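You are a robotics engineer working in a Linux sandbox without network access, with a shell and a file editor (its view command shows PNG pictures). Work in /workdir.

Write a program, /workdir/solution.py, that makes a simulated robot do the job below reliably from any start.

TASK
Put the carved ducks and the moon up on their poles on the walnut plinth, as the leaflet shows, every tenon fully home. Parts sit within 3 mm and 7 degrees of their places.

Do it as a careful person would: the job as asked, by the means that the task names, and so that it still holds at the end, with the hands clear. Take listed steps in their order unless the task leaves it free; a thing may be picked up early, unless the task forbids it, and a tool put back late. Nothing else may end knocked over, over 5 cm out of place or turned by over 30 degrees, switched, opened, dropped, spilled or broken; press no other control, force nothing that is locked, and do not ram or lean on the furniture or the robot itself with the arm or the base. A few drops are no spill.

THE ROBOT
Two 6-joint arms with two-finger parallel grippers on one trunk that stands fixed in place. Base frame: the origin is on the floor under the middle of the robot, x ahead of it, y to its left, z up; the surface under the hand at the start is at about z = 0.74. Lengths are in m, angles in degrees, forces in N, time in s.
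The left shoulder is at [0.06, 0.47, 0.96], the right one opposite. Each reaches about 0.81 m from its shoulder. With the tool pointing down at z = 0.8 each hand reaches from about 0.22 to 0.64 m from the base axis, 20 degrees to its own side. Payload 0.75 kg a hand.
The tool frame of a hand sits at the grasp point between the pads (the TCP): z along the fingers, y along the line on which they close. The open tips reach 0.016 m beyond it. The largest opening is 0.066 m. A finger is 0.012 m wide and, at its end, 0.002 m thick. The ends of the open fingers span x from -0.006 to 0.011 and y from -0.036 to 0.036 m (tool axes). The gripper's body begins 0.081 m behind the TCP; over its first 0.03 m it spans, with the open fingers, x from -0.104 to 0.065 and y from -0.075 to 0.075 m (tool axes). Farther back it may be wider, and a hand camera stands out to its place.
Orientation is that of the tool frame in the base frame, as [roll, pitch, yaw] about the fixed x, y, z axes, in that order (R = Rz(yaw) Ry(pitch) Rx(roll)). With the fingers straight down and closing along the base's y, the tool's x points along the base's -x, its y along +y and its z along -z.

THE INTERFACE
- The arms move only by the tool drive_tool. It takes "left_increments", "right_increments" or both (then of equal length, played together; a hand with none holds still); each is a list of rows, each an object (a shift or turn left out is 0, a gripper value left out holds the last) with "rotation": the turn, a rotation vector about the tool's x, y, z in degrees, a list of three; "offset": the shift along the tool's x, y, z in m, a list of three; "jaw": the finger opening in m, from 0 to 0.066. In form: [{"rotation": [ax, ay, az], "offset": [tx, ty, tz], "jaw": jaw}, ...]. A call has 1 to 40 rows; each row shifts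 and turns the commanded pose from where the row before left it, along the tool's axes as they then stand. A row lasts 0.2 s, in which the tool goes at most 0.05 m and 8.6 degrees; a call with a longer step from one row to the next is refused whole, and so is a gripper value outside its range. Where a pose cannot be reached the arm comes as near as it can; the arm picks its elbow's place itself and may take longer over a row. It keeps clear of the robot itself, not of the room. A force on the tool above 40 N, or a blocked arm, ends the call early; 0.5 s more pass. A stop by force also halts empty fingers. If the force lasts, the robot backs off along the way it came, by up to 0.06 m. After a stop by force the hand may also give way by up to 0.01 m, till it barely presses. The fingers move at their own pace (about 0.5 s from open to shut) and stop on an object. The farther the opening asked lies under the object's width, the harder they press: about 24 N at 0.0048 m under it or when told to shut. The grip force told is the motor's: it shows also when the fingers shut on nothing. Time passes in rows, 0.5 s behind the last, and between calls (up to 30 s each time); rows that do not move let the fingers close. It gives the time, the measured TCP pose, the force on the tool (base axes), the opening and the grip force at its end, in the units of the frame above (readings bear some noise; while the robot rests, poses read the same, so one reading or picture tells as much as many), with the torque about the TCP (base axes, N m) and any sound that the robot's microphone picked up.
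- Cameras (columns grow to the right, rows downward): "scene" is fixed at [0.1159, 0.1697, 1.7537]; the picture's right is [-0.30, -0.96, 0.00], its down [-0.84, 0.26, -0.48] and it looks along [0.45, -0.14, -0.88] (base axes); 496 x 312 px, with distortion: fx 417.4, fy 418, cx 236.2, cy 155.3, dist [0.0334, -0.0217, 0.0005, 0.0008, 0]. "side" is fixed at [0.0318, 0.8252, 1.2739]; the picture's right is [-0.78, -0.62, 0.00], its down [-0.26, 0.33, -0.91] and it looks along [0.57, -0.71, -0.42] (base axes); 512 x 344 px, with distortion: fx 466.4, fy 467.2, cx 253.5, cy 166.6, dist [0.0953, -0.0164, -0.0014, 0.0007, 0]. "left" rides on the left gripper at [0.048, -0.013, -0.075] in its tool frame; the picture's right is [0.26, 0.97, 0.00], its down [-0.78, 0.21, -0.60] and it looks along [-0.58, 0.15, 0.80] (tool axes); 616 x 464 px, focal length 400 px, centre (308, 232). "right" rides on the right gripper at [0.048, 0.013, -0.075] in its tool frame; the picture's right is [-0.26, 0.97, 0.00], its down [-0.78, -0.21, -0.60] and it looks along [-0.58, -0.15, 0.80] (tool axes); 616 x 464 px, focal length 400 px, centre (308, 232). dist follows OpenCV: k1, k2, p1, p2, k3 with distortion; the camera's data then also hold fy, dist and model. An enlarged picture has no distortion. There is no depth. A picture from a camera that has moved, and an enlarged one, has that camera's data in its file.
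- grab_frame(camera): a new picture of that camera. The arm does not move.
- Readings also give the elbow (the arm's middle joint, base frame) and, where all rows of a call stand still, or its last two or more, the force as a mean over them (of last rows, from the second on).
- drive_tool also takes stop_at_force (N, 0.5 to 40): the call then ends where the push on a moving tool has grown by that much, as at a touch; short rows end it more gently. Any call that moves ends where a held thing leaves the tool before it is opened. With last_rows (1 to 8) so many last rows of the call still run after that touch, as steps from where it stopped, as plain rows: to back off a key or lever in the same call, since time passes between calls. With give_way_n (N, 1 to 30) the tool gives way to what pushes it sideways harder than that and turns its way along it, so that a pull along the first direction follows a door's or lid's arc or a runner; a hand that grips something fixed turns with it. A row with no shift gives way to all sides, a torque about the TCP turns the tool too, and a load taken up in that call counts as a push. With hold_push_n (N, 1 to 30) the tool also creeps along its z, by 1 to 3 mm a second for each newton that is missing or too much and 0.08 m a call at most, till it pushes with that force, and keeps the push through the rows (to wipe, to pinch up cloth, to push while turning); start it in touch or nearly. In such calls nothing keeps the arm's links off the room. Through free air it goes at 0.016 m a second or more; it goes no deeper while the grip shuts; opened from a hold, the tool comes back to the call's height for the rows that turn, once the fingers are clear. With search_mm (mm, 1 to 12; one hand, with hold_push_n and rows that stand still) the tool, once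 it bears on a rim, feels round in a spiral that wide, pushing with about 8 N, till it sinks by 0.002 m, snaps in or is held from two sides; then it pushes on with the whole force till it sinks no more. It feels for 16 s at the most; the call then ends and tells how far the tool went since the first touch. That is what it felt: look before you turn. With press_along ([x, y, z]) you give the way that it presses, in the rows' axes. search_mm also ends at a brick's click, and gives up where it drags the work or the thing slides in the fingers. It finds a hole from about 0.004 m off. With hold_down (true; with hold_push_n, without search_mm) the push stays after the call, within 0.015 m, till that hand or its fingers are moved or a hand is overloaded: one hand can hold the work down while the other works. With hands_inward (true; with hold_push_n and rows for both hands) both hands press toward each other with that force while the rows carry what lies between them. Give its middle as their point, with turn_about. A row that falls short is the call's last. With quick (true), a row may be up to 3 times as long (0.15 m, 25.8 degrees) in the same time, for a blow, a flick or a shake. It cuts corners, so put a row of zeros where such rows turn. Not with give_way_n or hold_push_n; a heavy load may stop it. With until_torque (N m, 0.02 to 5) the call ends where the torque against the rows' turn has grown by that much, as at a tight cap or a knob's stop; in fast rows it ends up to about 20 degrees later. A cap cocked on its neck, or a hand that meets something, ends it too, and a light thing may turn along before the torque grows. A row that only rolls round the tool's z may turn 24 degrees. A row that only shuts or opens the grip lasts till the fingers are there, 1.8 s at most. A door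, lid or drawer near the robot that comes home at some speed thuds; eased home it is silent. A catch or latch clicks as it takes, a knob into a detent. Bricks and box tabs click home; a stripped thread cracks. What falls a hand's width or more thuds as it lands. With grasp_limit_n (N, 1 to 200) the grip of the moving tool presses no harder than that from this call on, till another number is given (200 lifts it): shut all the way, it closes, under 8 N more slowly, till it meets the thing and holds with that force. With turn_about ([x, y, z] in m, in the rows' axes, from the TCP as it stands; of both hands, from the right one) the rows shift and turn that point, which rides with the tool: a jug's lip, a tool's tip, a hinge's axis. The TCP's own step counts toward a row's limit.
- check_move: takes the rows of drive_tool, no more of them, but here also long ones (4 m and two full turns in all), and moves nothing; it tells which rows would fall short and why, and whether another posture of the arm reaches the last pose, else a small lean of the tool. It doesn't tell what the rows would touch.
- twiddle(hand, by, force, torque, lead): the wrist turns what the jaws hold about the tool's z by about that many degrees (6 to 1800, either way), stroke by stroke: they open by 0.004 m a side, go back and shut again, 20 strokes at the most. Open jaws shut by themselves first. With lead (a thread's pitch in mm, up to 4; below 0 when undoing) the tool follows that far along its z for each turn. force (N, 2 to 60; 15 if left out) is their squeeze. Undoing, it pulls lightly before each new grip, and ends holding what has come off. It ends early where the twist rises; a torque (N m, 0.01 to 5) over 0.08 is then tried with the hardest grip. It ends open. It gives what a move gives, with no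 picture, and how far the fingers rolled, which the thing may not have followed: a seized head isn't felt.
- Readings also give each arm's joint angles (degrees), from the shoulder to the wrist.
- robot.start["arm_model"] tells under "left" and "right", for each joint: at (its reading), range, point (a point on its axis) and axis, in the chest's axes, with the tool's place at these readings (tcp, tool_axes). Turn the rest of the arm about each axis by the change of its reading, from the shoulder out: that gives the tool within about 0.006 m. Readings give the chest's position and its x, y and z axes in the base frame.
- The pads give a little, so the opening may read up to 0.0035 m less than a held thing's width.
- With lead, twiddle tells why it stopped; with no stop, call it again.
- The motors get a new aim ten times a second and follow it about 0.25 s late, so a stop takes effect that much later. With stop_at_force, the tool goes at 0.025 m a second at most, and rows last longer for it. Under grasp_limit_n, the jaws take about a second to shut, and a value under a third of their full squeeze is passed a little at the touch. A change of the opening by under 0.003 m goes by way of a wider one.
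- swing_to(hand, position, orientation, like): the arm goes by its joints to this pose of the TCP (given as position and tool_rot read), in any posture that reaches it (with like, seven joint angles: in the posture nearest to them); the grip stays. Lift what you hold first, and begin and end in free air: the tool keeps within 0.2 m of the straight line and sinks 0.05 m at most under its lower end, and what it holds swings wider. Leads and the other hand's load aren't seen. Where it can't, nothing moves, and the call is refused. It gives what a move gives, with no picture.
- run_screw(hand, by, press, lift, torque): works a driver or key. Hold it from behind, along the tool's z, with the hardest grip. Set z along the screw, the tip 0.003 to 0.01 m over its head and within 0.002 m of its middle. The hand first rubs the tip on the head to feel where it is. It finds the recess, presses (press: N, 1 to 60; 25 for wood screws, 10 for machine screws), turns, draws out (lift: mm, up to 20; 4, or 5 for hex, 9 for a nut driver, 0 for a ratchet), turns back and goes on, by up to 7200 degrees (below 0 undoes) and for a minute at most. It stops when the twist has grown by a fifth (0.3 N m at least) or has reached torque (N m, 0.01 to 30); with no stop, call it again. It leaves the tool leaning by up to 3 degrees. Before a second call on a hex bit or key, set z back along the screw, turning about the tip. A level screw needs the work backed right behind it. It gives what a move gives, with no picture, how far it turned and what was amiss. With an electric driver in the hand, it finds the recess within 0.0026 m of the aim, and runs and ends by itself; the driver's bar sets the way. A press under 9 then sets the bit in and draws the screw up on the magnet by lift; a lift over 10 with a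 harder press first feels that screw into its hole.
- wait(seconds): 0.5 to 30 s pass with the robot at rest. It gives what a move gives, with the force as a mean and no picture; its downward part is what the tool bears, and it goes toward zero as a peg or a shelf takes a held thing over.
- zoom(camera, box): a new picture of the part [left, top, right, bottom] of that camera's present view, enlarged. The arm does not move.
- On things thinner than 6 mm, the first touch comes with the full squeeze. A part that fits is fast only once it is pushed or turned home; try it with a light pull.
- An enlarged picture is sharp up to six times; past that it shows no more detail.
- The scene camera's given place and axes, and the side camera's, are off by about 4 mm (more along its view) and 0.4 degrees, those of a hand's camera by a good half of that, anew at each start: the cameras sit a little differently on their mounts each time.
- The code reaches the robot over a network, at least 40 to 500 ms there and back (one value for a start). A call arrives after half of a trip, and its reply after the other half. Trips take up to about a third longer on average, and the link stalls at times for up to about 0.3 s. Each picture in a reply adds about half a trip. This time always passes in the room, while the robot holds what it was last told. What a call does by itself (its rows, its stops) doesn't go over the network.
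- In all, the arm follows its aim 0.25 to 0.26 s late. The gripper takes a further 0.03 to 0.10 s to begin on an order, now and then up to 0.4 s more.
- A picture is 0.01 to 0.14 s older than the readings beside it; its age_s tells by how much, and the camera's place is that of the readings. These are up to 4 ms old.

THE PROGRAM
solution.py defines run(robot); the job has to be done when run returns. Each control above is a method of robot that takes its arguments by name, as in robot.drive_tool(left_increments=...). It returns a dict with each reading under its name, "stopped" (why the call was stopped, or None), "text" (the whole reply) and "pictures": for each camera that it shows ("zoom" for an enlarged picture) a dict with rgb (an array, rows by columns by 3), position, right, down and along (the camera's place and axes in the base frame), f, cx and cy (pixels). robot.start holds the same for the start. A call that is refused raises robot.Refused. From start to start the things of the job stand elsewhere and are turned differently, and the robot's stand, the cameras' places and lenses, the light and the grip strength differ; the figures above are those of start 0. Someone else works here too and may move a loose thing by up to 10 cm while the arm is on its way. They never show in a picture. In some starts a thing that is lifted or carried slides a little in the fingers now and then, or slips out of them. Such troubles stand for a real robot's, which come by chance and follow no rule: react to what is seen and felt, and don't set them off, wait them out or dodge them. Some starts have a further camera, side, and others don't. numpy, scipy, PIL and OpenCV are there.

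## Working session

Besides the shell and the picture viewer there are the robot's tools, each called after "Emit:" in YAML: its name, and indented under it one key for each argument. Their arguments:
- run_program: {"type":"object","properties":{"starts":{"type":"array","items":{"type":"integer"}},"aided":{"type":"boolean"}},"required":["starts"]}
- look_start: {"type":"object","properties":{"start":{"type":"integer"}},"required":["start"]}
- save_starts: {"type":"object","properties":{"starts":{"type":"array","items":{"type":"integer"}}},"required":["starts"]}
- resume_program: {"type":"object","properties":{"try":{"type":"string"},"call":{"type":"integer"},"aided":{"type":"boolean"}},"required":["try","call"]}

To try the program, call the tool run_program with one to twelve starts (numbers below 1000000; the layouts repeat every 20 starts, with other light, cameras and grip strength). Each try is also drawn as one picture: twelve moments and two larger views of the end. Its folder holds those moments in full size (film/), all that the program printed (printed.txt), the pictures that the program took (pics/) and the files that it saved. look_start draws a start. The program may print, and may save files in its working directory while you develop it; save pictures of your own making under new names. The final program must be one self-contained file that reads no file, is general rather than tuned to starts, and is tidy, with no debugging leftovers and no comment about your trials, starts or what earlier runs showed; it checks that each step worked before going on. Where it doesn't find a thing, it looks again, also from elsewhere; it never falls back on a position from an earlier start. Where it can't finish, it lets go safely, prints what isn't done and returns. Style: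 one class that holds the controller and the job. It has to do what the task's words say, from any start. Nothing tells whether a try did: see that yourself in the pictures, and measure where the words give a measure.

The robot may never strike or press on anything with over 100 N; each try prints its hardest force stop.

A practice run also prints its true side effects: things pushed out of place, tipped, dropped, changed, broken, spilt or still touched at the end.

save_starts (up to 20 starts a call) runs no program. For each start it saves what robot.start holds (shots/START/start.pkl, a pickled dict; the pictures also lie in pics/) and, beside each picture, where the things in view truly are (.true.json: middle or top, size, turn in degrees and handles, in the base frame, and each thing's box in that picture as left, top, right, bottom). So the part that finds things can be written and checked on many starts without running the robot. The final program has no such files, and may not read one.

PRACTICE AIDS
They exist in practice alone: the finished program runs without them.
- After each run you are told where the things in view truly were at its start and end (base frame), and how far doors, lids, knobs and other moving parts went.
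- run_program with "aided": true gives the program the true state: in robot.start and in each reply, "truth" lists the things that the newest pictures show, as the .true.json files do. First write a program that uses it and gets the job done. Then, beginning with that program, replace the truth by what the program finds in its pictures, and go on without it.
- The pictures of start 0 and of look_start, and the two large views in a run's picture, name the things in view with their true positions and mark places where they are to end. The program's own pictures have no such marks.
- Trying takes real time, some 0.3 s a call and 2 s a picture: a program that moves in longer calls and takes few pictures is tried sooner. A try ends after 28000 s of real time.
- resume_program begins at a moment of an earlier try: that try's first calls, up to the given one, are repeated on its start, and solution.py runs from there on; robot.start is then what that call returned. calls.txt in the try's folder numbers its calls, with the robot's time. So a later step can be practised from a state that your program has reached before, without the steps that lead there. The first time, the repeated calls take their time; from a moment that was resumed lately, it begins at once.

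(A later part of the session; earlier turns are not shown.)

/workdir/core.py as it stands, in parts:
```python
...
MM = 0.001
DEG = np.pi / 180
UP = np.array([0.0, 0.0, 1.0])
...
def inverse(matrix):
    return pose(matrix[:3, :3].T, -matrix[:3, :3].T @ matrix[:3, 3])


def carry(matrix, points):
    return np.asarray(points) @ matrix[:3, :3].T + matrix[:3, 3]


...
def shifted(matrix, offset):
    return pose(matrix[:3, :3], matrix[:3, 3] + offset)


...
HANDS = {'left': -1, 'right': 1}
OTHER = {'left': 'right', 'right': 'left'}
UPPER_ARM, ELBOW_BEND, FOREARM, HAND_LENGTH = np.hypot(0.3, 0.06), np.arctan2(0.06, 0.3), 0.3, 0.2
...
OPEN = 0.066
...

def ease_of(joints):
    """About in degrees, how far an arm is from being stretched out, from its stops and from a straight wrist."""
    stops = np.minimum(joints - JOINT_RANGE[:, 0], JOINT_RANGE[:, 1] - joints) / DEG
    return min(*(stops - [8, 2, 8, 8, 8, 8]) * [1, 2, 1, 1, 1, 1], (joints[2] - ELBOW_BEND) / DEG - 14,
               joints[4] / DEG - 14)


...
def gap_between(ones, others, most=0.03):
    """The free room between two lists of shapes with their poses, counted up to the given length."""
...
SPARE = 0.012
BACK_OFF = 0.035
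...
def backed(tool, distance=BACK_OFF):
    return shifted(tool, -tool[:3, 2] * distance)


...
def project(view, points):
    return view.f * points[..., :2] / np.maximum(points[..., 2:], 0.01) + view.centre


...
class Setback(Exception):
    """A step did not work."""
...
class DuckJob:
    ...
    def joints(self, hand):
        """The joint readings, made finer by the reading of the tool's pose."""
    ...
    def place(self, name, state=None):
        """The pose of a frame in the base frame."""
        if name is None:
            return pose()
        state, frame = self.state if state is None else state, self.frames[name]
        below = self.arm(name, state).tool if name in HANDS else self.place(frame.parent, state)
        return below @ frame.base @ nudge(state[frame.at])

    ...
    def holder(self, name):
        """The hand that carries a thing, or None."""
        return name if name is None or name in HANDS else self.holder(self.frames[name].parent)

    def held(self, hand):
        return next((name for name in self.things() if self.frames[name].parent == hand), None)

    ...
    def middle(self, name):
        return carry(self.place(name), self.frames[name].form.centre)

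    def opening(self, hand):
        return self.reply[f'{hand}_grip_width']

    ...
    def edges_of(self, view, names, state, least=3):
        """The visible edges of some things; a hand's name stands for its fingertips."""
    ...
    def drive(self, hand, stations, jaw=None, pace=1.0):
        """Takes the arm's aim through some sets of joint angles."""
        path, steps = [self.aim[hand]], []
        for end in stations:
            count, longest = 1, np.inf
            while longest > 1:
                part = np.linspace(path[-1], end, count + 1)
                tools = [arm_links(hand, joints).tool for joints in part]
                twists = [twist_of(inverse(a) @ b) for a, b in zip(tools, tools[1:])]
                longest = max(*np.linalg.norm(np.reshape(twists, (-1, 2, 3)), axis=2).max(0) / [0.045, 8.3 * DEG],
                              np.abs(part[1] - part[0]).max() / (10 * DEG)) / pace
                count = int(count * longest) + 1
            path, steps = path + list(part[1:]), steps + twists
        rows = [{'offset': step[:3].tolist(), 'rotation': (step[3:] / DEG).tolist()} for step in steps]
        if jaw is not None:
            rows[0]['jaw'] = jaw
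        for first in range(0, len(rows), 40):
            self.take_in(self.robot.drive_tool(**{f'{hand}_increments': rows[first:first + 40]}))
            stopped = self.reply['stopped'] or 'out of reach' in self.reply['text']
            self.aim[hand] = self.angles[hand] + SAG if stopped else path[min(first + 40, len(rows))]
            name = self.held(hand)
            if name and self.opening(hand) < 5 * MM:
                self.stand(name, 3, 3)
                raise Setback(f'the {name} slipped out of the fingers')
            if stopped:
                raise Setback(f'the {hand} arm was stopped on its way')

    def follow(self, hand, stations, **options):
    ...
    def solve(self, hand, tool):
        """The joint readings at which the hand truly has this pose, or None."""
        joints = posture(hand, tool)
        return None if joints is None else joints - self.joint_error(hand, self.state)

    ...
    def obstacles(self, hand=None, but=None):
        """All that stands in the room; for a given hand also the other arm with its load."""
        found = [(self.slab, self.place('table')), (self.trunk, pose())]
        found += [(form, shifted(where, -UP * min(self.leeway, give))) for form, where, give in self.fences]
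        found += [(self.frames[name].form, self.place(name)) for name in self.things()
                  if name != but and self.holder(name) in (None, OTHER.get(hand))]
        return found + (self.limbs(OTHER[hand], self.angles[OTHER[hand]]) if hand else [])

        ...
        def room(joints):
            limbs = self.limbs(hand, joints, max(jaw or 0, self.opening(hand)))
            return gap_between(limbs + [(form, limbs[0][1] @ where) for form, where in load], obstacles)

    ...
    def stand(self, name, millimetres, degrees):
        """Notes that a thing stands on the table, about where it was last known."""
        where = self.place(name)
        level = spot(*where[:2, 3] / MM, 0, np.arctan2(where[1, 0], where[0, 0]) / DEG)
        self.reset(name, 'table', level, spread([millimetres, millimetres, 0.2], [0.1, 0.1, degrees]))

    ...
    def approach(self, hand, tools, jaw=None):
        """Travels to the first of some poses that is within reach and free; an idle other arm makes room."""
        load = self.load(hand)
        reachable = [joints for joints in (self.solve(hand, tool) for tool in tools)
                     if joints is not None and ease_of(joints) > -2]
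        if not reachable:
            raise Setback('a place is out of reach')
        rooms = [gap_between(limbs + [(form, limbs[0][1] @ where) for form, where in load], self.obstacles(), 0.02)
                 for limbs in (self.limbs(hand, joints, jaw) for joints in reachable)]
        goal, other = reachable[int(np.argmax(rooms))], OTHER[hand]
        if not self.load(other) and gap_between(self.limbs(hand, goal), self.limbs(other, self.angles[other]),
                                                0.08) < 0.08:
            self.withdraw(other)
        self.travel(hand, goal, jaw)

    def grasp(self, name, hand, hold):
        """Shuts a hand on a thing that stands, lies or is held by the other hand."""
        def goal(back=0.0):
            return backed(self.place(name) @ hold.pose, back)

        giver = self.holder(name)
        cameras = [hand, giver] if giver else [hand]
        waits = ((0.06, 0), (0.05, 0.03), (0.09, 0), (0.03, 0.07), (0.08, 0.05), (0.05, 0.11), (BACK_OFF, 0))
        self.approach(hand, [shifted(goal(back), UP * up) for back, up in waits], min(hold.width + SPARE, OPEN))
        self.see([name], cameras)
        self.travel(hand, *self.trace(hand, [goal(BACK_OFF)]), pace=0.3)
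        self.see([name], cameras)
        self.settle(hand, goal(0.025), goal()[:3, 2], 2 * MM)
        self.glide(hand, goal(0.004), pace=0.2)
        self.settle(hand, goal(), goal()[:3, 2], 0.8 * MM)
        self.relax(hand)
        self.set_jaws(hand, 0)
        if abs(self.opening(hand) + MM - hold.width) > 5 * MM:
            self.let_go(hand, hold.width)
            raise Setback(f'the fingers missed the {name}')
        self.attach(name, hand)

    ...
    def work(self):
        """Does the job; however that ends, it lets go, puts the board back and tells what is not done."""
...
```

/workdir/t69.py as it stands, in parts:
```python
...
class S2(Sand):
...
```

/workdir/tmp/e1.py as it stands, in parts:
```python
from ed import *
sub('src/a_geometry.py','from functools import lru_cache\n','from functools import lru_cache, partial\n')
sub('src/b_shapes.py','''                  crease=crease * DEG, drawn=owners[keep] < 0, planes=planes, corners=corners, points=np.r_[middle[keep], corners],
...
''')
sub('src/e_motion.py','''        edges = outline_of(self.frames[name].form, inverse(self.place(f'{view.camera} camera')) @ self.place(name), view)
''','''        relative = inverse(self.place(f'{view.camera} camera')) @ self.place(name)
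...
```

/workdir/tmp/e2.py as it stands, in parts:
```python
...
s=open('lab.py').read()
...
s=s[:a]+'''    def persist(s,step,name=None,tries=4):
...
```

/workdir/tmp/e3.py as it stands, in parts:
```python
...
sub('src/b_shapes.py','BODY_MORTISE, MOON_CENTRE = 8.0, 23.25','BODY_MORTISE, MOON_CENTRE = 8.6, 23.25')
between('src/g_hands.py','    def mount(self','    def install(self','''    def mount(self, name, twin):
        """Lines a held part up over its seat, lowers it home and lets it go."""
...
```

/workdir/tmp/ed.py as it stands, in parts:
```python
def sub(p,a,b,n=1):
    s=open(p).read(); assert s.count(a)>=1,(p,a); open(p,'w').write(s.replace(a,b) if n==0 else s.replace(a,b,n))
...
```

```bash
cd /workdir; grep -n "^class \|Setback =" solution.py; sed -n '/^def clutter_shapes/,/^def /p' src/b_*.py | head -40; cat src/b_tkinds.py | sed -n 1,124p
```

```text
572:class Setback(Exception):
583:class DuckJob:
def clutter_shapes():
    """The room left to the cloths by board and rack and to the leaflet, with how far its top may be lowered."""
    shirt = shape([np.r_[box((112, 320), (-100, 150), (0, 25)), box((160, 280), (0, 130), [145])]], step=15)
    duster = shape([box((-330, -135), (-160, 100), (0, 55))], step=15)
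    leaflet = shape([np.r_[box((-380, 120), (160, 350), [0]), box((-380, 120), (260, 350), [280])]], step=25)
    return {'board': (shirt, 0.16), 'rack': (duster, 0.07), 'plinth': (leaflet, 0.07)}


def pole_shape(length):
# ---------------------------------------------------------------- the kinds of parts, and how to hold them

TILTS = range(-180, 180, 15)
PAD = np.array([0.0035, 0, 0.009])
SPARE = 0.012
BACK_OFF = 0.035
LIFT, LOW_LIFT = 0.032, 0.012
BOARD_AT_HAND = 0.465
OPEN_GROUND = np.array([0.37, 0.14, TABLE_HEIGHT])
OPEN_SPOTS = ((350, 30), (360, 80), (360, 150), (360, 220))


def grip(point, rotation, width, cost, depth=6):
    """The tool's pose in a part's frame, with the middle of the pads on a point of the part."""
    return Record(pose=pose(rotation, (np.array(point) - rotation @ [3.5, 0, depth]) * MM), width=width * MM,
                  point=point, cost=cost, fits=None)


def touches():
    """The poses in which the shut fingers rest on the origin with the lowest part of their tips."""
    tips, found = box((-1.2, 8.55), (-2, 2), [16]) * MM, []
    for heading, tilt, roll in product(range(-120, 121, 15), range(0, 76, 15), range(0, 360, 90)):
        rotation = attitude(heading, tilt, 0, roll)
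        corners = tips @ rotation.T
        lowest = corners[corners[:, 2] < corners[:, 2].min() + 0.1 * MM].mean(0)
        found.append(Record(pose=pose(rotation, -lowest), width=-SPARE, point=None, cost=tilt / 60, fits=True))
    return found


def backed(tool, distance=BACK_OFF):
    return shifted(tool, -tool[:3, 2] * distance)


def cheapest(ways):
    return sorted((way for way in ways if way.cost < np.inf), key=lambda way: way.cost)


def about_x(degrees):
    return turn([degrees * DEG, 0, 0])


def lying(form, rotation):
    """The pose in which a shape, turned so, touches the table under the base frame's origin."""
    middle, lowest = rotation @ form.centre, (form.corners @ rotation[2]).min()
    return pose(rotation, [-middle[0], -middle[1], TABLE_HEIGHT - lowest])


def part_kind(form, grips, twins, joint):
    """A part with its grips, its symmetries, the length of its joint and the turns in which it may lie."""
    faces, downs = ConvexHull(form.corners).equations, []
    heights = -faces[:, :3] @ form.middle.mean(0) - faces[:, 3]
    for face in faces[np.argsort(heights)[:np.sum(heights < 1.3 * heights.min())], :3]:
        if all(face @ twin[:3, :3] @ down < 0.88 for down, twin in product(downs, twins)):
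            downs.append(face)
    return Record(form=form, grips=grips, twins=twins, joint=joint * MM,
                  rests=[Rotation.align_vectors([-UP], [down])[0].as_matrix() for down in downs])


def pole_kind(length):
    grips = [grip((0, 0, z), attitude(heading, tilt), *((19, 0.6) if heading % 90 else (16, 0)))
             for z, heading, tilt in product(np.linspace(10, length - 10, length // 18 + 1), range(0, 360, 45), TILTS)]
    grips += [grip((0, 0, length * share), attitude(heading, tilt), 19 if heading % 90 else 16, 1.5, 12)
              for share, heading, tilt in product((0.3, 0.5, 0.7), range(0, 360, 45), TILTS)]
    twins = [spot(yaw=yaw) @ flip for yaw in range(0, 360, 90)
             for flip in (pose(), pose(about_x(180), UP * length * MM))]
    return part_kind(pole_shape(length), grips, twins, POLE_TENON)


def moon_kind():
    grips = [grip((0, 0, 23), attitude(heading, tilt), 17.6, cost, depth)
             for heading, tilt, (depth, cost) in product((0, 180), TILTS, ((8, 0.2), (16, 0.5), (24, 1.5)))]
    grips += [grip((0, 0, 23.2), turn([0, across * DEG, 0]) @ attitude(heading, tilt), 51, 2, 11)
              for across, heading, tilt in product((-50, -25, 0, 25, 50), (90, 270), TILTS)]
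    return part_kind(moon_shape(), grips, [pose(), spot(yaw=180)], POLE_TENON)


def body_kind():
    grips = [grip((x, 0, z), about_x(90) @ attitude(heading, tilt), 28, cost, 10)
             for (x, z, cost), heading, tilt in product(((-11.5, 13.7, 2.5), (26, 15.4, 0.8)), (0, 180), TILTS)]
    grips += [grip((x, 0, 14), attitude(heading, tilt), 31, abs(x - 10) / 25, 8)
              for x, heading, tilt in product((-3, 3, 10, 17, 22), (0, 180), TILTS)]
    grips += [grip((9, 0, 14), about_x(lean) @ attitude(heading, tilt), 33, 2.5, 9)
              for lean, heading, tilt in product((-67, -45, -23, 23, 45, 67), (0, 180), TILTS)]
    return part_kind(body_shape(), grips, [pose()], POLE_TENON)


def head_kind():
    grips = [grip((-3, 0, z), attitude(heading, tilt), 13, cost, depth)
             for (z, cost, depth), heading, tilt
             in product(((18, 0, 8), (24, 0, 8), (22, 1.5, 12.5)), range(0, 360, 45), TILTS)]
    grips += [grip((-1, 0, 39.5), attitude(heading, tilt), 15, 0.5, 9) for heading, tilt in product((0, 180), TILTS)]
    grips += [grip((0, 0, -8), attitude(heading, tilt), 8, 1.5, 12.5)
              for heading, tilt in product(range(0, 360, 90), TILTS)]
    return part_kind(head_shape(), grips, [pose()], HEAD_TENON)


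def board_kind():
    grips = [grip((50, end * 107, 19), attitude(heading, tilt), 32, 0, 10)
             for end, heading, tilt in product((-1, 1), (90, 270), TILTS)]
    return Record(form=board_shape(), grips=grips)


def on_plinth(hole):
    return 'plinth', spot(*HOLES[hole], PLINTH_TOP)


def on_pole(pole, yaw, mortise=BODY_MORTISE):
    return pole, spot(z=POLE_LENGTHS[pole], yaw=yaw) @ spot(-mortise)


BASES = {'plinth': plinth_shape, 'board': board_shape, 'rack': rack_shape}
WOODS = {'black': (-0.55, -0.25, -0.35), 'walnut': (-0.25, 0.05, -0.05), 'cherry': (0.1, 0.4, 0.55),
         'pale': (0.7, -0.2, -0.15)}
LEAFLET = [
    {'middle pole': on_plinth('back right'), 'longest pole': on_plinth('back middle'),
     'long pole': on_plinth('back left')},
    {'pale body': on_pole('middle pole', 180), 'moon': on_pole('longest pole', 0, 0),
     'walnut body': on_pole('long pole', 0)},
    {'short pole': on_plinth('front right'), 'shortest pole': on_plinth('front left')},
    {'black body': on_pole('short pole', 180), 'cherry body': on_pole('shortest pole', 0)},
    {f'{wood} head': (f'{wood} body', spot(*NECK_SEAT)) for wood in reversed(WOODS)}]
SEATS = {name: seat for step in LEAFLET for name, seat in step.items()}
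```

```bash
cd /workdir; cat t63.py; for s in 108 111 104; do echo == $s; cat runs/034_start$s/printed.txt; done; grep -h "not where" runs/02[78]_*/printed.txt runs/032_*/printed.txt | sort | uniq -c; ls -t tmp/*.png | head -5; sed -n '/^def view_of/,/^def shift/p' src/c_vision.py | head -70
```

```text
import sys,json,glob,numpy as np
for run in sys.argv[1:]:
    calls=[l.split() for l in open(f'runs/{run}/calls.txt') if l[0].isdigit()]
    Z=[c for c in calls if c[3]=='zoom']; F=sorted(glob.glob(f'runs/{run}/pics/*_zoom.json'),key=lambda f:int(f.split('/')[-1].split('_')[0]))
    print(run,len(Z),len(F)); kinds=''
    for f in F:
        p=json.load(open(f))['position']; kinds+='S' if p[2]>1.5 else 's' if abs(p[1])>.65 or p[0]>.9 else 'h'
    import re
    for m in re.finditer(r'(Ss?){5,}',kinds):
        a,b=m.span(); print('  ',a,b,[f.split('/')[-1].split('_')[0] for f in F[max(a-5,0):a+1]],'..',[f.split('/')[-1].split('_')[0] for f in F[b-2:b+1]],[(z[0],z[1]) for z in Z[max(a-2,0):a+1]] if len(Z)==len(F) else '')
== 108
Setback: the shortest pole is not where it was.
All parts are home.
== 111
Setback: the pale head is not where it was.
All parts are home.
== 104
Setback: the left arm was stopped on its way.
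All parts are home.
      1 Setback: the walnut body is not where it was.
tmp/a.png
tmp/b.png
def view_of(camera, picture):
    """A picture as brightness and two colour contrasts, all logarithmic so that shade matters little."""
    light = np.log(cv2.GaussianBlur(picture['rgb'].astype(np.float32), (0, 0), 0.7) + 12)
    mix = np.array([[1 / 3, 1.5, 0.75], [1 / 3, -1.5, 0.75], [1 / 3, 0, -1.5]], np.float32)
    return Record(camera=camera, tones=light @ mix, f=picture['f'], centre=np.array([picture['cx'], picture['cy']]),
                  size=np.array(picture['rgb'].shape[1::-1]), maps={}, focus=None)


def project(view, points):
    return view.f * points[..., :2] / np.maximum(points[..., 2:], 0.01) + view.centre


def outline_of(form, relative, view):
    """The edges of a shape that would show in a view, given its pose in the camera's frame."""
    toward = unit(inverse(relative)[:3, 3] - form.middle)
    one, two = (form.first * toward).sum(1), (form.second * toward).sum(1)
    rim = one * two < 0
    sharp = form.drawn | ((form.first * form.second).sum(1) < np.cos(form.crease))
    points = carry(relative, form.middle)
    pixels = project(view, points)
    facing = rim | (sharp & (np.minimum(one, two) > 0.1))
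    chosen = np.nonzero(facing & (points[:, 2] > 0.03) & np.all((pixels > 4) & (pixels < view.size - 5), axis=1))[0]
    local, points, pixels, drawn = form.middle[chosen], points[chosen], pixels[chosen], form.drawn[chosen]
    outward = unit(form.first + form.second)[chosen]
    span = (project(view, carry(relative, local + 0.01 * form.span[chosen])) - pixels) * 100
    normal = unit(span)[:, ::-1] * [1, -1]
    normal *= np.where(((project(view, carry(relative, local + outward * 1e-4)) - pixels) * normal).sum(1) < 0,
                       -1, 1)[:, None]
    length = np.linalg.norm(span, axis=1)
    return Record(local=local, pixels=pixels, span=span, normal=normal, points=points, rim=rim[chosen],
                  scale=view.f / points[:, 2], lifted=local + outward * np.where(drawn, 2, 0.15)[:, None] * MM,
                  weight=np.minimum(length / 10, 1) * np.where(rim[chosen] | drawn, 1, 0.4),
                  portion=np.ones(len(chosen)) / max(facing.sum(), 1))


def some_of(edges, chosen):
    return Record(**{key: value[chosen] for key, value in vars(edges).items()})


def pixel_rates(edges, relative, directions):
    """How fast the edges move along picture directions with a twist of their shape."""
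    slope = (directions * edges.points[:, :2]).sum(1) / edges.points[:, 2]
    rate = (np.c_[directions, -slope] * edges.scale[:, None]) @ relative[:3, :3]
    return np.c_[rate, np.cross(edges.local, rate)]


def steps_near(view, edges, reach):
    """The offsets and strengths of the four clearest steps of tone across each edge."""
    offsets = np.arange(-reach - 1.5, reach + 1.51, 0.5)
    across = edges.pixels[:, None] + edges.normal[:, None] * offsets[:, None]
    profile = 0
    for share in (-0.4, -0.2, 0, 0.2, 0.4):
        where = (across + share * edges.span[:, None]).astype(np.float32)
        profile = profile + cv2.remap(view.tones, where, None, cv2.INTER_LINEAR, borderMode=cv2.BORDER_REPLICATE) / 5
    step = np.linalg.norm(profile[:, 4:] - profile[:, :-4], axis=2)
    before, here, after = step[:, :-2], step[:, 1:-1], step[:, 2:]
    peak = np.where((here >= before) & (here > after), here, 0)
    exact = offsets[3:-3] + np.clip((before - after) / np.minimum(before - 2 * here + after, -1e-6), -1, 1) / 4
    best = np.argsort(-peak, axis=1)[:, :4]
    strength = np.take_along_axis(peak, best, 1)
    strength = np.clip((strength - 0.03) / 0.15, 0, 1) * np.sqrt(strength / (strength[:, :1] + 1e-9))
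    return np.take_along_axis(exact, best, 1), strength


def edge_maps(view, shrink):
    """For eight directions, how much better than chance an edge fits at each place of the shrunk picture."""
    if shrink not in view.maps:
        tones = cv2.resize(view.tones, None, fx=1 / shrink, fy=1 / shrink, interpolation=cv2.INTER_AREA)
        across, down = cv2.Sobel(tones, -1, 1, 0) / 4, cv2.Sobel(tones, -1, 0, 1) / 4
        size = np.sqrt((across ** 2 + down ** 2).sum(2)) + 1e-6grep: runs/02[78]_*/printed.txt: No such file or directory
```

```bash
cd /workdir; python3 t63.py 034_start108 034_start111 | cut -c1-260; cat mont.py
```

```text
034_start108 307 307
   2 15 ['001', '003', '006'] .. ['031', '032', '037'] [('1', '0.7'), ('3', '5.0'), ('5', '8.1')]
   192 204 ['762', '763', '769', '770', '775', '776'] .. ['793', '794', '799'] [('714', '1081.4'), ('719', '1096.3'), ('720', '1096.9')]
034_start111 296 296
   2 15 ['001', '003', '006'] .. ['030', '031', '036'] [('1', '0.8'), ('3', '4.5'), ('5', '7.2')]
   196 211 ['733', '734', '735', '736', '742', '745'] .. ['768', '769', '773'] [('681', '913.2'), ('687', '936.9'), ('690', '942.9')]
import sys, numpy as np
from PIL import Image, ImageDraw
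def mont(files, cols, out, scale=1.0, label=True):
    ims=[Image.open(f).convert('RGB') if isinstance(f,str) else Image.fromarray(f) for f in files]
    ims=[im.resize((int(im.width*scale),int(im.height*scale)),Image.LANCZOS) for im in ims]
    w=max(i.width for i in ims);h=max(i.height for i in ims)
    rows=(len(ims)+cols-1)//cols
    M=Image.new('RGB',(w*cols,h*rows))
    for k,im in enumerate(ims):
        if label and isinstance(files[k],str):
            ImageDraw.Draw(im).text((2,2),'/'.join(files[k].split('/')[-3:]),fill=(255,255,0))
        M.paste(im,((k%cols)*w,(k//cols)*h))
    M.save(out)
if __name__=='__main__':
    mont(sys.argv[4:],int(sys.argv[2]),sys.argv[1],float(sys.argv[3]))
```

```bash
cd /workdir; python3 mont.py tmp/a.png 3 0.7 runs/034_start108/pics/{762,769,770}_zoom.png runs/034_start111/pics/{735,736,742}_zoom.png
```

```text
(no output)
```

View /workdir/tmp/a.png

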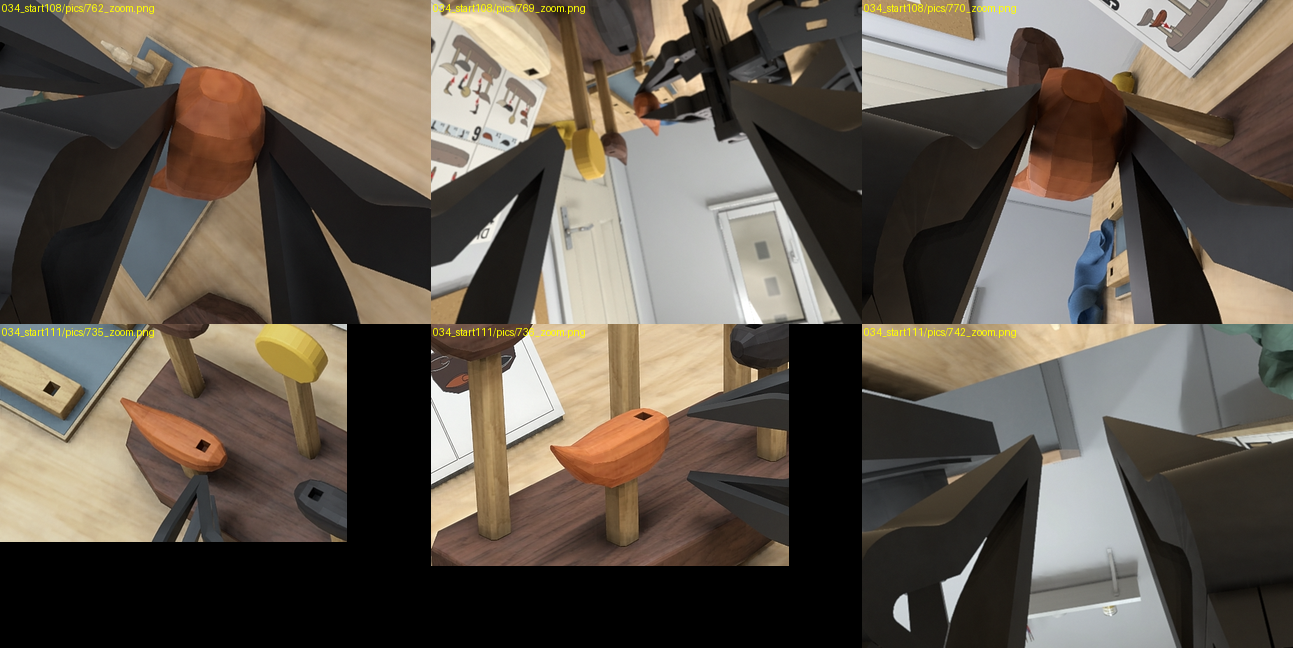

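```bash
cd /workdir; cat > tmp/edit35.py <<'EOF'
import sys; sys.path.insert(0,'/workdir')
from ed import *
sub('src/e_motion.py', """            name = self.held(hand)
            if name and self.opening(hand) < 5 * MM:
                self.stand(name, 3, 3)
                raise Setback(f'the {name} slipped out of the fingers')
            if stopped:
                raise Setback(f'the {hand} arm was stopped on its way')
""", """            self.check_grips()
            if stopped:
                raise Setback(f'the {hand} arm was stopped on its way')

    def check_grips(self):
        for hand in HANDS:
            name = self.held(hand)
            if name and self.opening(hand) < 5 * MM:
                self.stand(name, 3, 3)
                raise Setback(f'the {name} slipped out of the fingers')
""")
sub('src/g_hands.py', """        \"\"\"Travels to the first of some poses that is within reach and free; an idle other arm makes room.\"\"\"
        load = self.load(hand)
        reachable""", """        \"\"\"Travels to the freest of some poses, sparing the arm a full stretch; an idle other arm makes room.\"\"\"
        def comfort(joints):
            limbs = self.limbs(hand, joints, jaw)
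            load = [(form, limbs[0][1] @ where) for form, where in self.load(hand)]
            return gap_between(limbs + load, self.obstacles(), 0.02) + 3 * MM * min(bend_of(joints), 15)

        reachable""")
sub('src/g_hands.py', """        rooms = [gap_between(limbs + [(form, limbs[0][1] @ where) for form, where in load], self.obstacles(), 0.02)
                 for limbs in (self.limbs(hand, joints, jaw) for joints in reachable)]
        goal, other = reachable[int(np.argmax(rooms))], OTHER[hand]
""", """        goal, other = max(reachable, key=comfort), OTHER[hand]
""")
sub('src/g_hands.py', """        giver = self.holder(name)
        cameras = [hand, giver] if giver else [hand]
        waits = ((0.06, 0), (0.05, 0.03), (0.09, 0), (0.03, 0.07), (0.08, 0.05), (0.05, 0.11), (BACK_OFF, 0))
        self.approach(hand, [shifted(goal(back), UP * up) for back, up in waits], min(hold.width + SPARE, OPEN))
""", """        def has_view(tool):
            lens, camera = self.lenses[hand], tool @ self.frames[f'{hand} camera'].base
            pixels = project(lens, carry(inverse(camera), [goal()[:3, 3], self.middle(name)]))
            return giver or np.all((pixels > 0) & (pixels < lens.size), axis=1).any()

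        giver = self.holder(name)
        cameras = [hand, giver] if giver else [hand]
        waits = [shifted(goal(back), UP * up) for back, up in WAITS]
        self.approach(hand, filter(has_view, waits), min(hold.width + SPARE, OPEN))
""")
sub('src/b_tkinds.py', """BACK_OFF = 0.035
""", """BACK_OFF = 0.035
WAITS = ((0.06, 0), (0.05, 0.03), (0.09, 0), (0.03, 0.07), (0.08, 0.05), (0.05, 0.11), (BACK_OFF, 0))
""")
sub('src/a_geometry.py', """def ease_of(joints):
""", """def bend_of(joints):
    \"\"\"How many degrees the elbow is from straight.\"\"\"
    return (joints[2] - ELBOW_BEND) / DEG


def ease_of(joints):
""")
sub('src/a_geometry.py', """    return min(*(stops - [8, 2, 8, 8, 8, 8]) * [1, 2, 1, 1, 1, 1], (joints[2] - ELBOW_BEND) / DEG - 14,
               joints[4] / DEG - 14)
""", """    return min(*(stops - [8, 2, 8, 8, 8, 8]) * [1, 2, 1, 1, 1, 1], bend_of(joints) - 14, joints[4] / DEG - 14)
""")
EOF
python3 tmp/edit35.py && ./mk.sh; diff core.py solution.py | grep -c '^[<>]'
cat > t71.py <<'EOF'
"sandbox: which wait/hover pose approach picks, least bends, blind looks"
from t69 import *
class S3(S2):
    def approach(s,hand,tools,jaw=None):
        tools=list(tools); super().approach(hand,tools,jaw)
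        k=int(np.argmin([np.linalg.norm(t[:3,3]-s.place(hand)[:3,3]) for t in tools]))
        L=s.limbs(hand,s.angles[hand]); room=gap_between(L+[(f,L[0][1]@w) for f,w in s.load(hand)],s.obstacles(),.02)
        if k or room<.017 or len(tools) not in (1,3,7): s.picks.append(f'{s.cur}:{"g" if jaw else "m"}{k}/{len(tools)}:{room/MM:.0f}')
for st in sys.argv[1:]:
    t=time.time(); j=S3(int(st)); j.picks=[]; j.work()
    print(st,f'{time.time()-t:.0f}s',' '.join(f'{k}:{v:.0f}' for k,v in j.b.items() if v<18),'|',j.picks,{n:c for n,c in j.takes.items() if c>2},j.blind,flush=True)
EOF
export OMP_NUM_THREADS=1 OPENBLAS_NUM_THREADS=1
(timeout 500 python3 t71.py 111 105 3 7 12 > tmp/o1.txt 2>&1 &  timeout 500 python3 t71.py 31 25 108 14 16 > tmp/o2.txt 2>&1; wait); cat tmp/o1.txt tmp/o2.txt | cut -c1-600
```

```text
38
All parts are home.
111 86s longest pole/l:16 | ['middle pole:g0/4:20', 'longest pole:g2/5:20', 'long pole:g2/6:20', 'pale body:g0/6:20', 'moon:g0/4:20', 'short pole:g2/5:20', 'cherry body:m1/3:18', 'pale head:g3/4:10', 'black head:g0/6:20', 'black head:g1/7:20'] {} []
All parts are home.
105 67s  | ['longest pole:g0/7:11', 'long pole:g2/6:20', 'pale body:g0/6:20', 'pale body:m1/3:20', 'moon:g0/4:20', 'short pole:g2/5:20', 'cherry body:m1/3:20', 'pale head:m1/3:20', 'walnut head:m1/3:20', 'black head:g0/6:20'] {} []
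All parts are home.
3 68s longest pole/l:16 | ['middle pole:g0/4:20', 'longest pole:g2/5:20', 'long pole:g2/6:20', 'pale body:g0/6:20', 'moon:g0/4:20', 'short pole:g2/5:20', 'black body:m2/3:8', 'pale head:g3/4:10', 'black head:g0/6:20'] {'pale body': 3} []
All parts are home.
7 72s  | ['longest pole:g3/7:17', 'long pole:g2/6:20', 'pale body:g0/6:20', 'moon:g1/4:20', 'short pole:g2/5:20', 'pale head:g3/4:10', 'black head:g0/6:20'] {'black body': 3} []
All parts are home.
12 57s longest pole/l:13 | ['middle pole:g0/4:20', 'longest pole:g2/5:20', 'long pole:g2/6:20', 'pale body:g0/6:20', 'moon:g0/4:20', 'short pole:g2/5:20', 'black body:m1/3:6', 'pale head:m2/3:20', 'walnut head:m1/3:20', 'black head:g0/6:20'] {} []
All parts are home.
31 83s longest pole/l:16 black head/w/r:17 | ['middle pole:g0/4:20', 'longest pole:g2/5:20', 'long pole:g2/6:20', 'pale body:g0/6:20', 'moon:g0/4:20', 'short pole:g2/5:20', 'black body:g0/5:20', 'black body:g1/7:20', 'cherry body:m1/3:17', 'pale head:g0/4:20'] {} []
All parts are home.
25 62s longest pole/l:15 | ['longest pole:g3/7:17', 'long pole:g2/6:20', 'pale body:g0/6:20', 'moon:g0/4:20', 'short pole:g2/5:20', 'pale head:m2/3:17', 'black head:g0/6:20'] {} []
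All parts are home.
108 88s  | ['long pole:g2/6:20', 'pale body:g0/6:20', 'moon:g0/4:20', 'short pole:g2/5:20', 'black body:g0/5:20', 'black body:m1/3:20', 'pale head:m2/3:18', 'black head:g0/6:20'] {'cherry body': 4, 'walnut head': 4} []
All parts are home.
14 73s walnut body/w/r:16 pale head/r:15 | ['longest pole:g2/5:20', 'long pole:g2/7:20', 'pale body:g0/6:20', 'moon:g0/4:20', 'short pole:g2/5:20', 'cherry body:m1/3:17', 'black head:g0/6:20'] {} []
All parts are home.
16 72s  | ['longest pole:g1/5:20', 'long pole:g2/7:20', 'pale body:g0/6:20', 'moon:g0/4:20', 'short pole:g2/5:20', 'walnut head:m1/3:19', 'black head:g0/6:20'] {'black body': 3} []
```

```bash
cd /workdir; cat > t72.py <<'EOF'
"sandbox: room and visible share for every wait pose"
from t69 import *
class S3(S2):
    def grasp(s,name,hand,hold):
        if not s.holder(name):
            out=[]; here=s.angles[hand]
            for back,up in WAITS:
                tool=shifted(backed(s.place(name)@hold.pose,back),UP*up); q=s.solve(hand,tool)
                if q is None or ease_of(q)<-2: out.append('-'); continue
                room=gap_between(s.limbs(hand,q,min(hold.width+SPARE,OPEN)),s.obstacles(),.02)
                s.angles[hand]=q; w=s.reply[hand+'_grip_width']; s.reply[hand+'_grip_width']=min(hold.width+SPARE,OPEN)
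                e=s.edges_of(s.lenses[hand],[name],s.state,0).get(name); s.angles[hand]=here; s.reply[hand+'_grip_width']=w
                out.append(f'{room/MM:.0f}:{e.weight.sum() if e else 0:.0f}')
            if not out[0].startswith('20'): print('  ',name,(s.place(name)@hold.pose)[:3,2].round(1),' '.join(out),flush=True)
        super().grasp(name,hand,hold)
for st in sys.argv[1:]:
    print(st); S3(int(st)).work()
EOF
export OMP_NUM_THREADS=1 OPENBLAS_NUM_THREADS=1
(timeout 500 python3 t72.py 111 3 > tmp/o1.txt 2>&1 &  timeout 500 python3 t72.py 7 105 > tmp/o2.txt 2>&1; wait); cat tmp/o1.txt tmp/o2.txt | cut -c1-200
```

```text
111
   longest pole [ 0.   0.5 -0.9] 12:103 8:81 20:83 8:59 - - 6:113
   long pole [ 0.3 -0.  -1. ] 6:72 13:56 20:56 20:42 20:36 20:19 6:88
   short pole [-0.  -0.5 -0.9] 12:75 15:58 20:63 20:36 20:35 20:4 6:85
   pale head [ 0.  -0.9 -0.5] - - - 20:3 - - 10:38
All parts are home.
3
   longest pole [ 0.1  0.5 -0.9] 12:102 8:81 20:83 8:58 - - 6:113
   long pole [ 0.3 -0.  -1. ] 6:72 13:56 20:56 20:41 20:35 20:19 6:89
   short pole [-0.1 -0.5 -0.9] 12:75 15:58 20:64 20:36 20:35 20:4 6:85
   pale head [ 0.  -0.9 -0.5] - - - - - - 10:38
All parts are home.
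7
   longest pole [ 0.   0.5 -0.9] 11:47 10:41 20:42 17:32 - - 6:53
   long pole [-0.  -0.5 -0.9] 12:106 8:86 20:87 8:63 20:56 20:28 6:113
   moon [-0.  -0.9 -0.5] 17:50 20:29 20:40 20:0 20:8 20:0 9:58
   short pole [-0.  -0.5 -0.9] 12:74 15:58 20:63 20:37 20:36 20:4 6:85
   pale head [ 0.  -0.9 -0.5] - - - - - - 10:39
All parts are home.
105
   longest pole [-0.   0.5 -0.9] 11:50 10:42 - 17:32 - - 6:53
   long pole [ 0.  -0.5 -0.9] 12:106 8:86 20:87 8:63 20:57 20:28 6:114
   short pole [ 0.  -0.5 -0.9] 12:74 15:59 20:63 20:38 20:36 20:5 6:85
All parts are home.
```

```bash
cd /workdir; cp core.py solution.py; cp solution.py tmp/solution_035.py; rm -rf tmp/src_035; cp -r src tmp/src_035; awk 'length>120' solution.py | wc -l; python3 -m pyflakes solution.py 2>&1 | head -3; python3 -c "import ast;ast.parse(open('solution.py').read())"; grep -n "open(\|pickle\|import os\|truth" solution.py; diff tmp/solution_034.py solution.py
```

```text
0
python3.13: No module named pyflakes
139a140,144
> def bend_of(joints):
>     """How many degrees the elbow is from straight."""
>     return (joints[2] - ELBOW_BEND) / DEG
> 
> 
143,144c148
<     return min(*(stops - [8, 2, 8, 8, 8, 8]) * [1, 2, 1, 1, 1, 1], (joints[2] - ELBOW_BEND) / DEG - 14,
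<                joints[4] / DEG - 14)
---
>     return min(*(stops - [8, 2, 8, 8, 8, 8]) * [1, 2, 1, 1, 1, 1], bend_of(joints) - 14, joints[4] / DEG - 14)
358a363
> WAITS = ((0.06, 0), (0.05, 0.03), (0.09, 0), (0.03, 0.07), (0.08, 0.05), (0.05, 0.11), (BACK_OFF, 0))
899a905,910
>             self.check_grips()
>             if stopped:
>                 raise Setback(f'the {hand} arm was stopped on its way')
> 
>     def check_grips(self):
>         for hand in HANDS:
904,905d914
<             if stopped:
<                 raise Setback(f'the {hand} arm was stopped on its way')
1540,1541c1549,1554
<         """Travels to the first of some poses that is within reach and free; an idle other arm makes room."""
<         load = self.load(hand)
---
>         """Travels to the freest of some poses, sparing the arm a full stretch; an idle other arm makes room."""
>         def comfort(joints):
>             limbs = self.limbs(hand, joints, jaw)
>             load = [(form, limbs[0][1] @ where) for form, where in self.load(hand)]
>             return gap_between(limbs + load, self.obstacles(), 0.02) + 3 * MM * min(bend_of(joints), 15)
> 
1546,1548c1559
<         rooms = [gap_between(limbs + [(form, limbs[0][1] @ where) for form, where in load], self.obstacles(), 0.02)
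<                  for limbs in (self.limbs(hand, joints, jaw) for joints in reachable)]
<         goal, other = reachable[int(np.argmax(rooms))], OTHER[hand]
---
>         goal, other = max(reachable, key=comfort), OTHER[hand]
1558a1570,1574
>         def has_view(tool):
>             lens, camera = self.lenses[hand], tool @ self.frames[f'{hand} camera'].base
>             pixels = project(lens, carry(inverse(camera), [goal()[:3, 3], self.middle(name)]))
>             return giver or np.all((pixels > 0) & (pixels < lens.size), axis=1).any()
> 
1561,1562c1577,1578
<         waits = ((0.06, 0), (0.05, 0.03), (0.09, 0), (0.03, 0.07), (0.08, 0.05), (0.05, 0.11), (BACK_OFF, 0))
<         self.approach(hand, [shifted(goal(back), UP * up) for back, up in waits], min(hold.width + SPARE, OPEN))
---
>         waits = [shifted(goal(back), UP * up) for back, up in WAITS]
>         self.approach(hand, filter(has_view, waits), min(hold.width + SPARE, OPEN))
```

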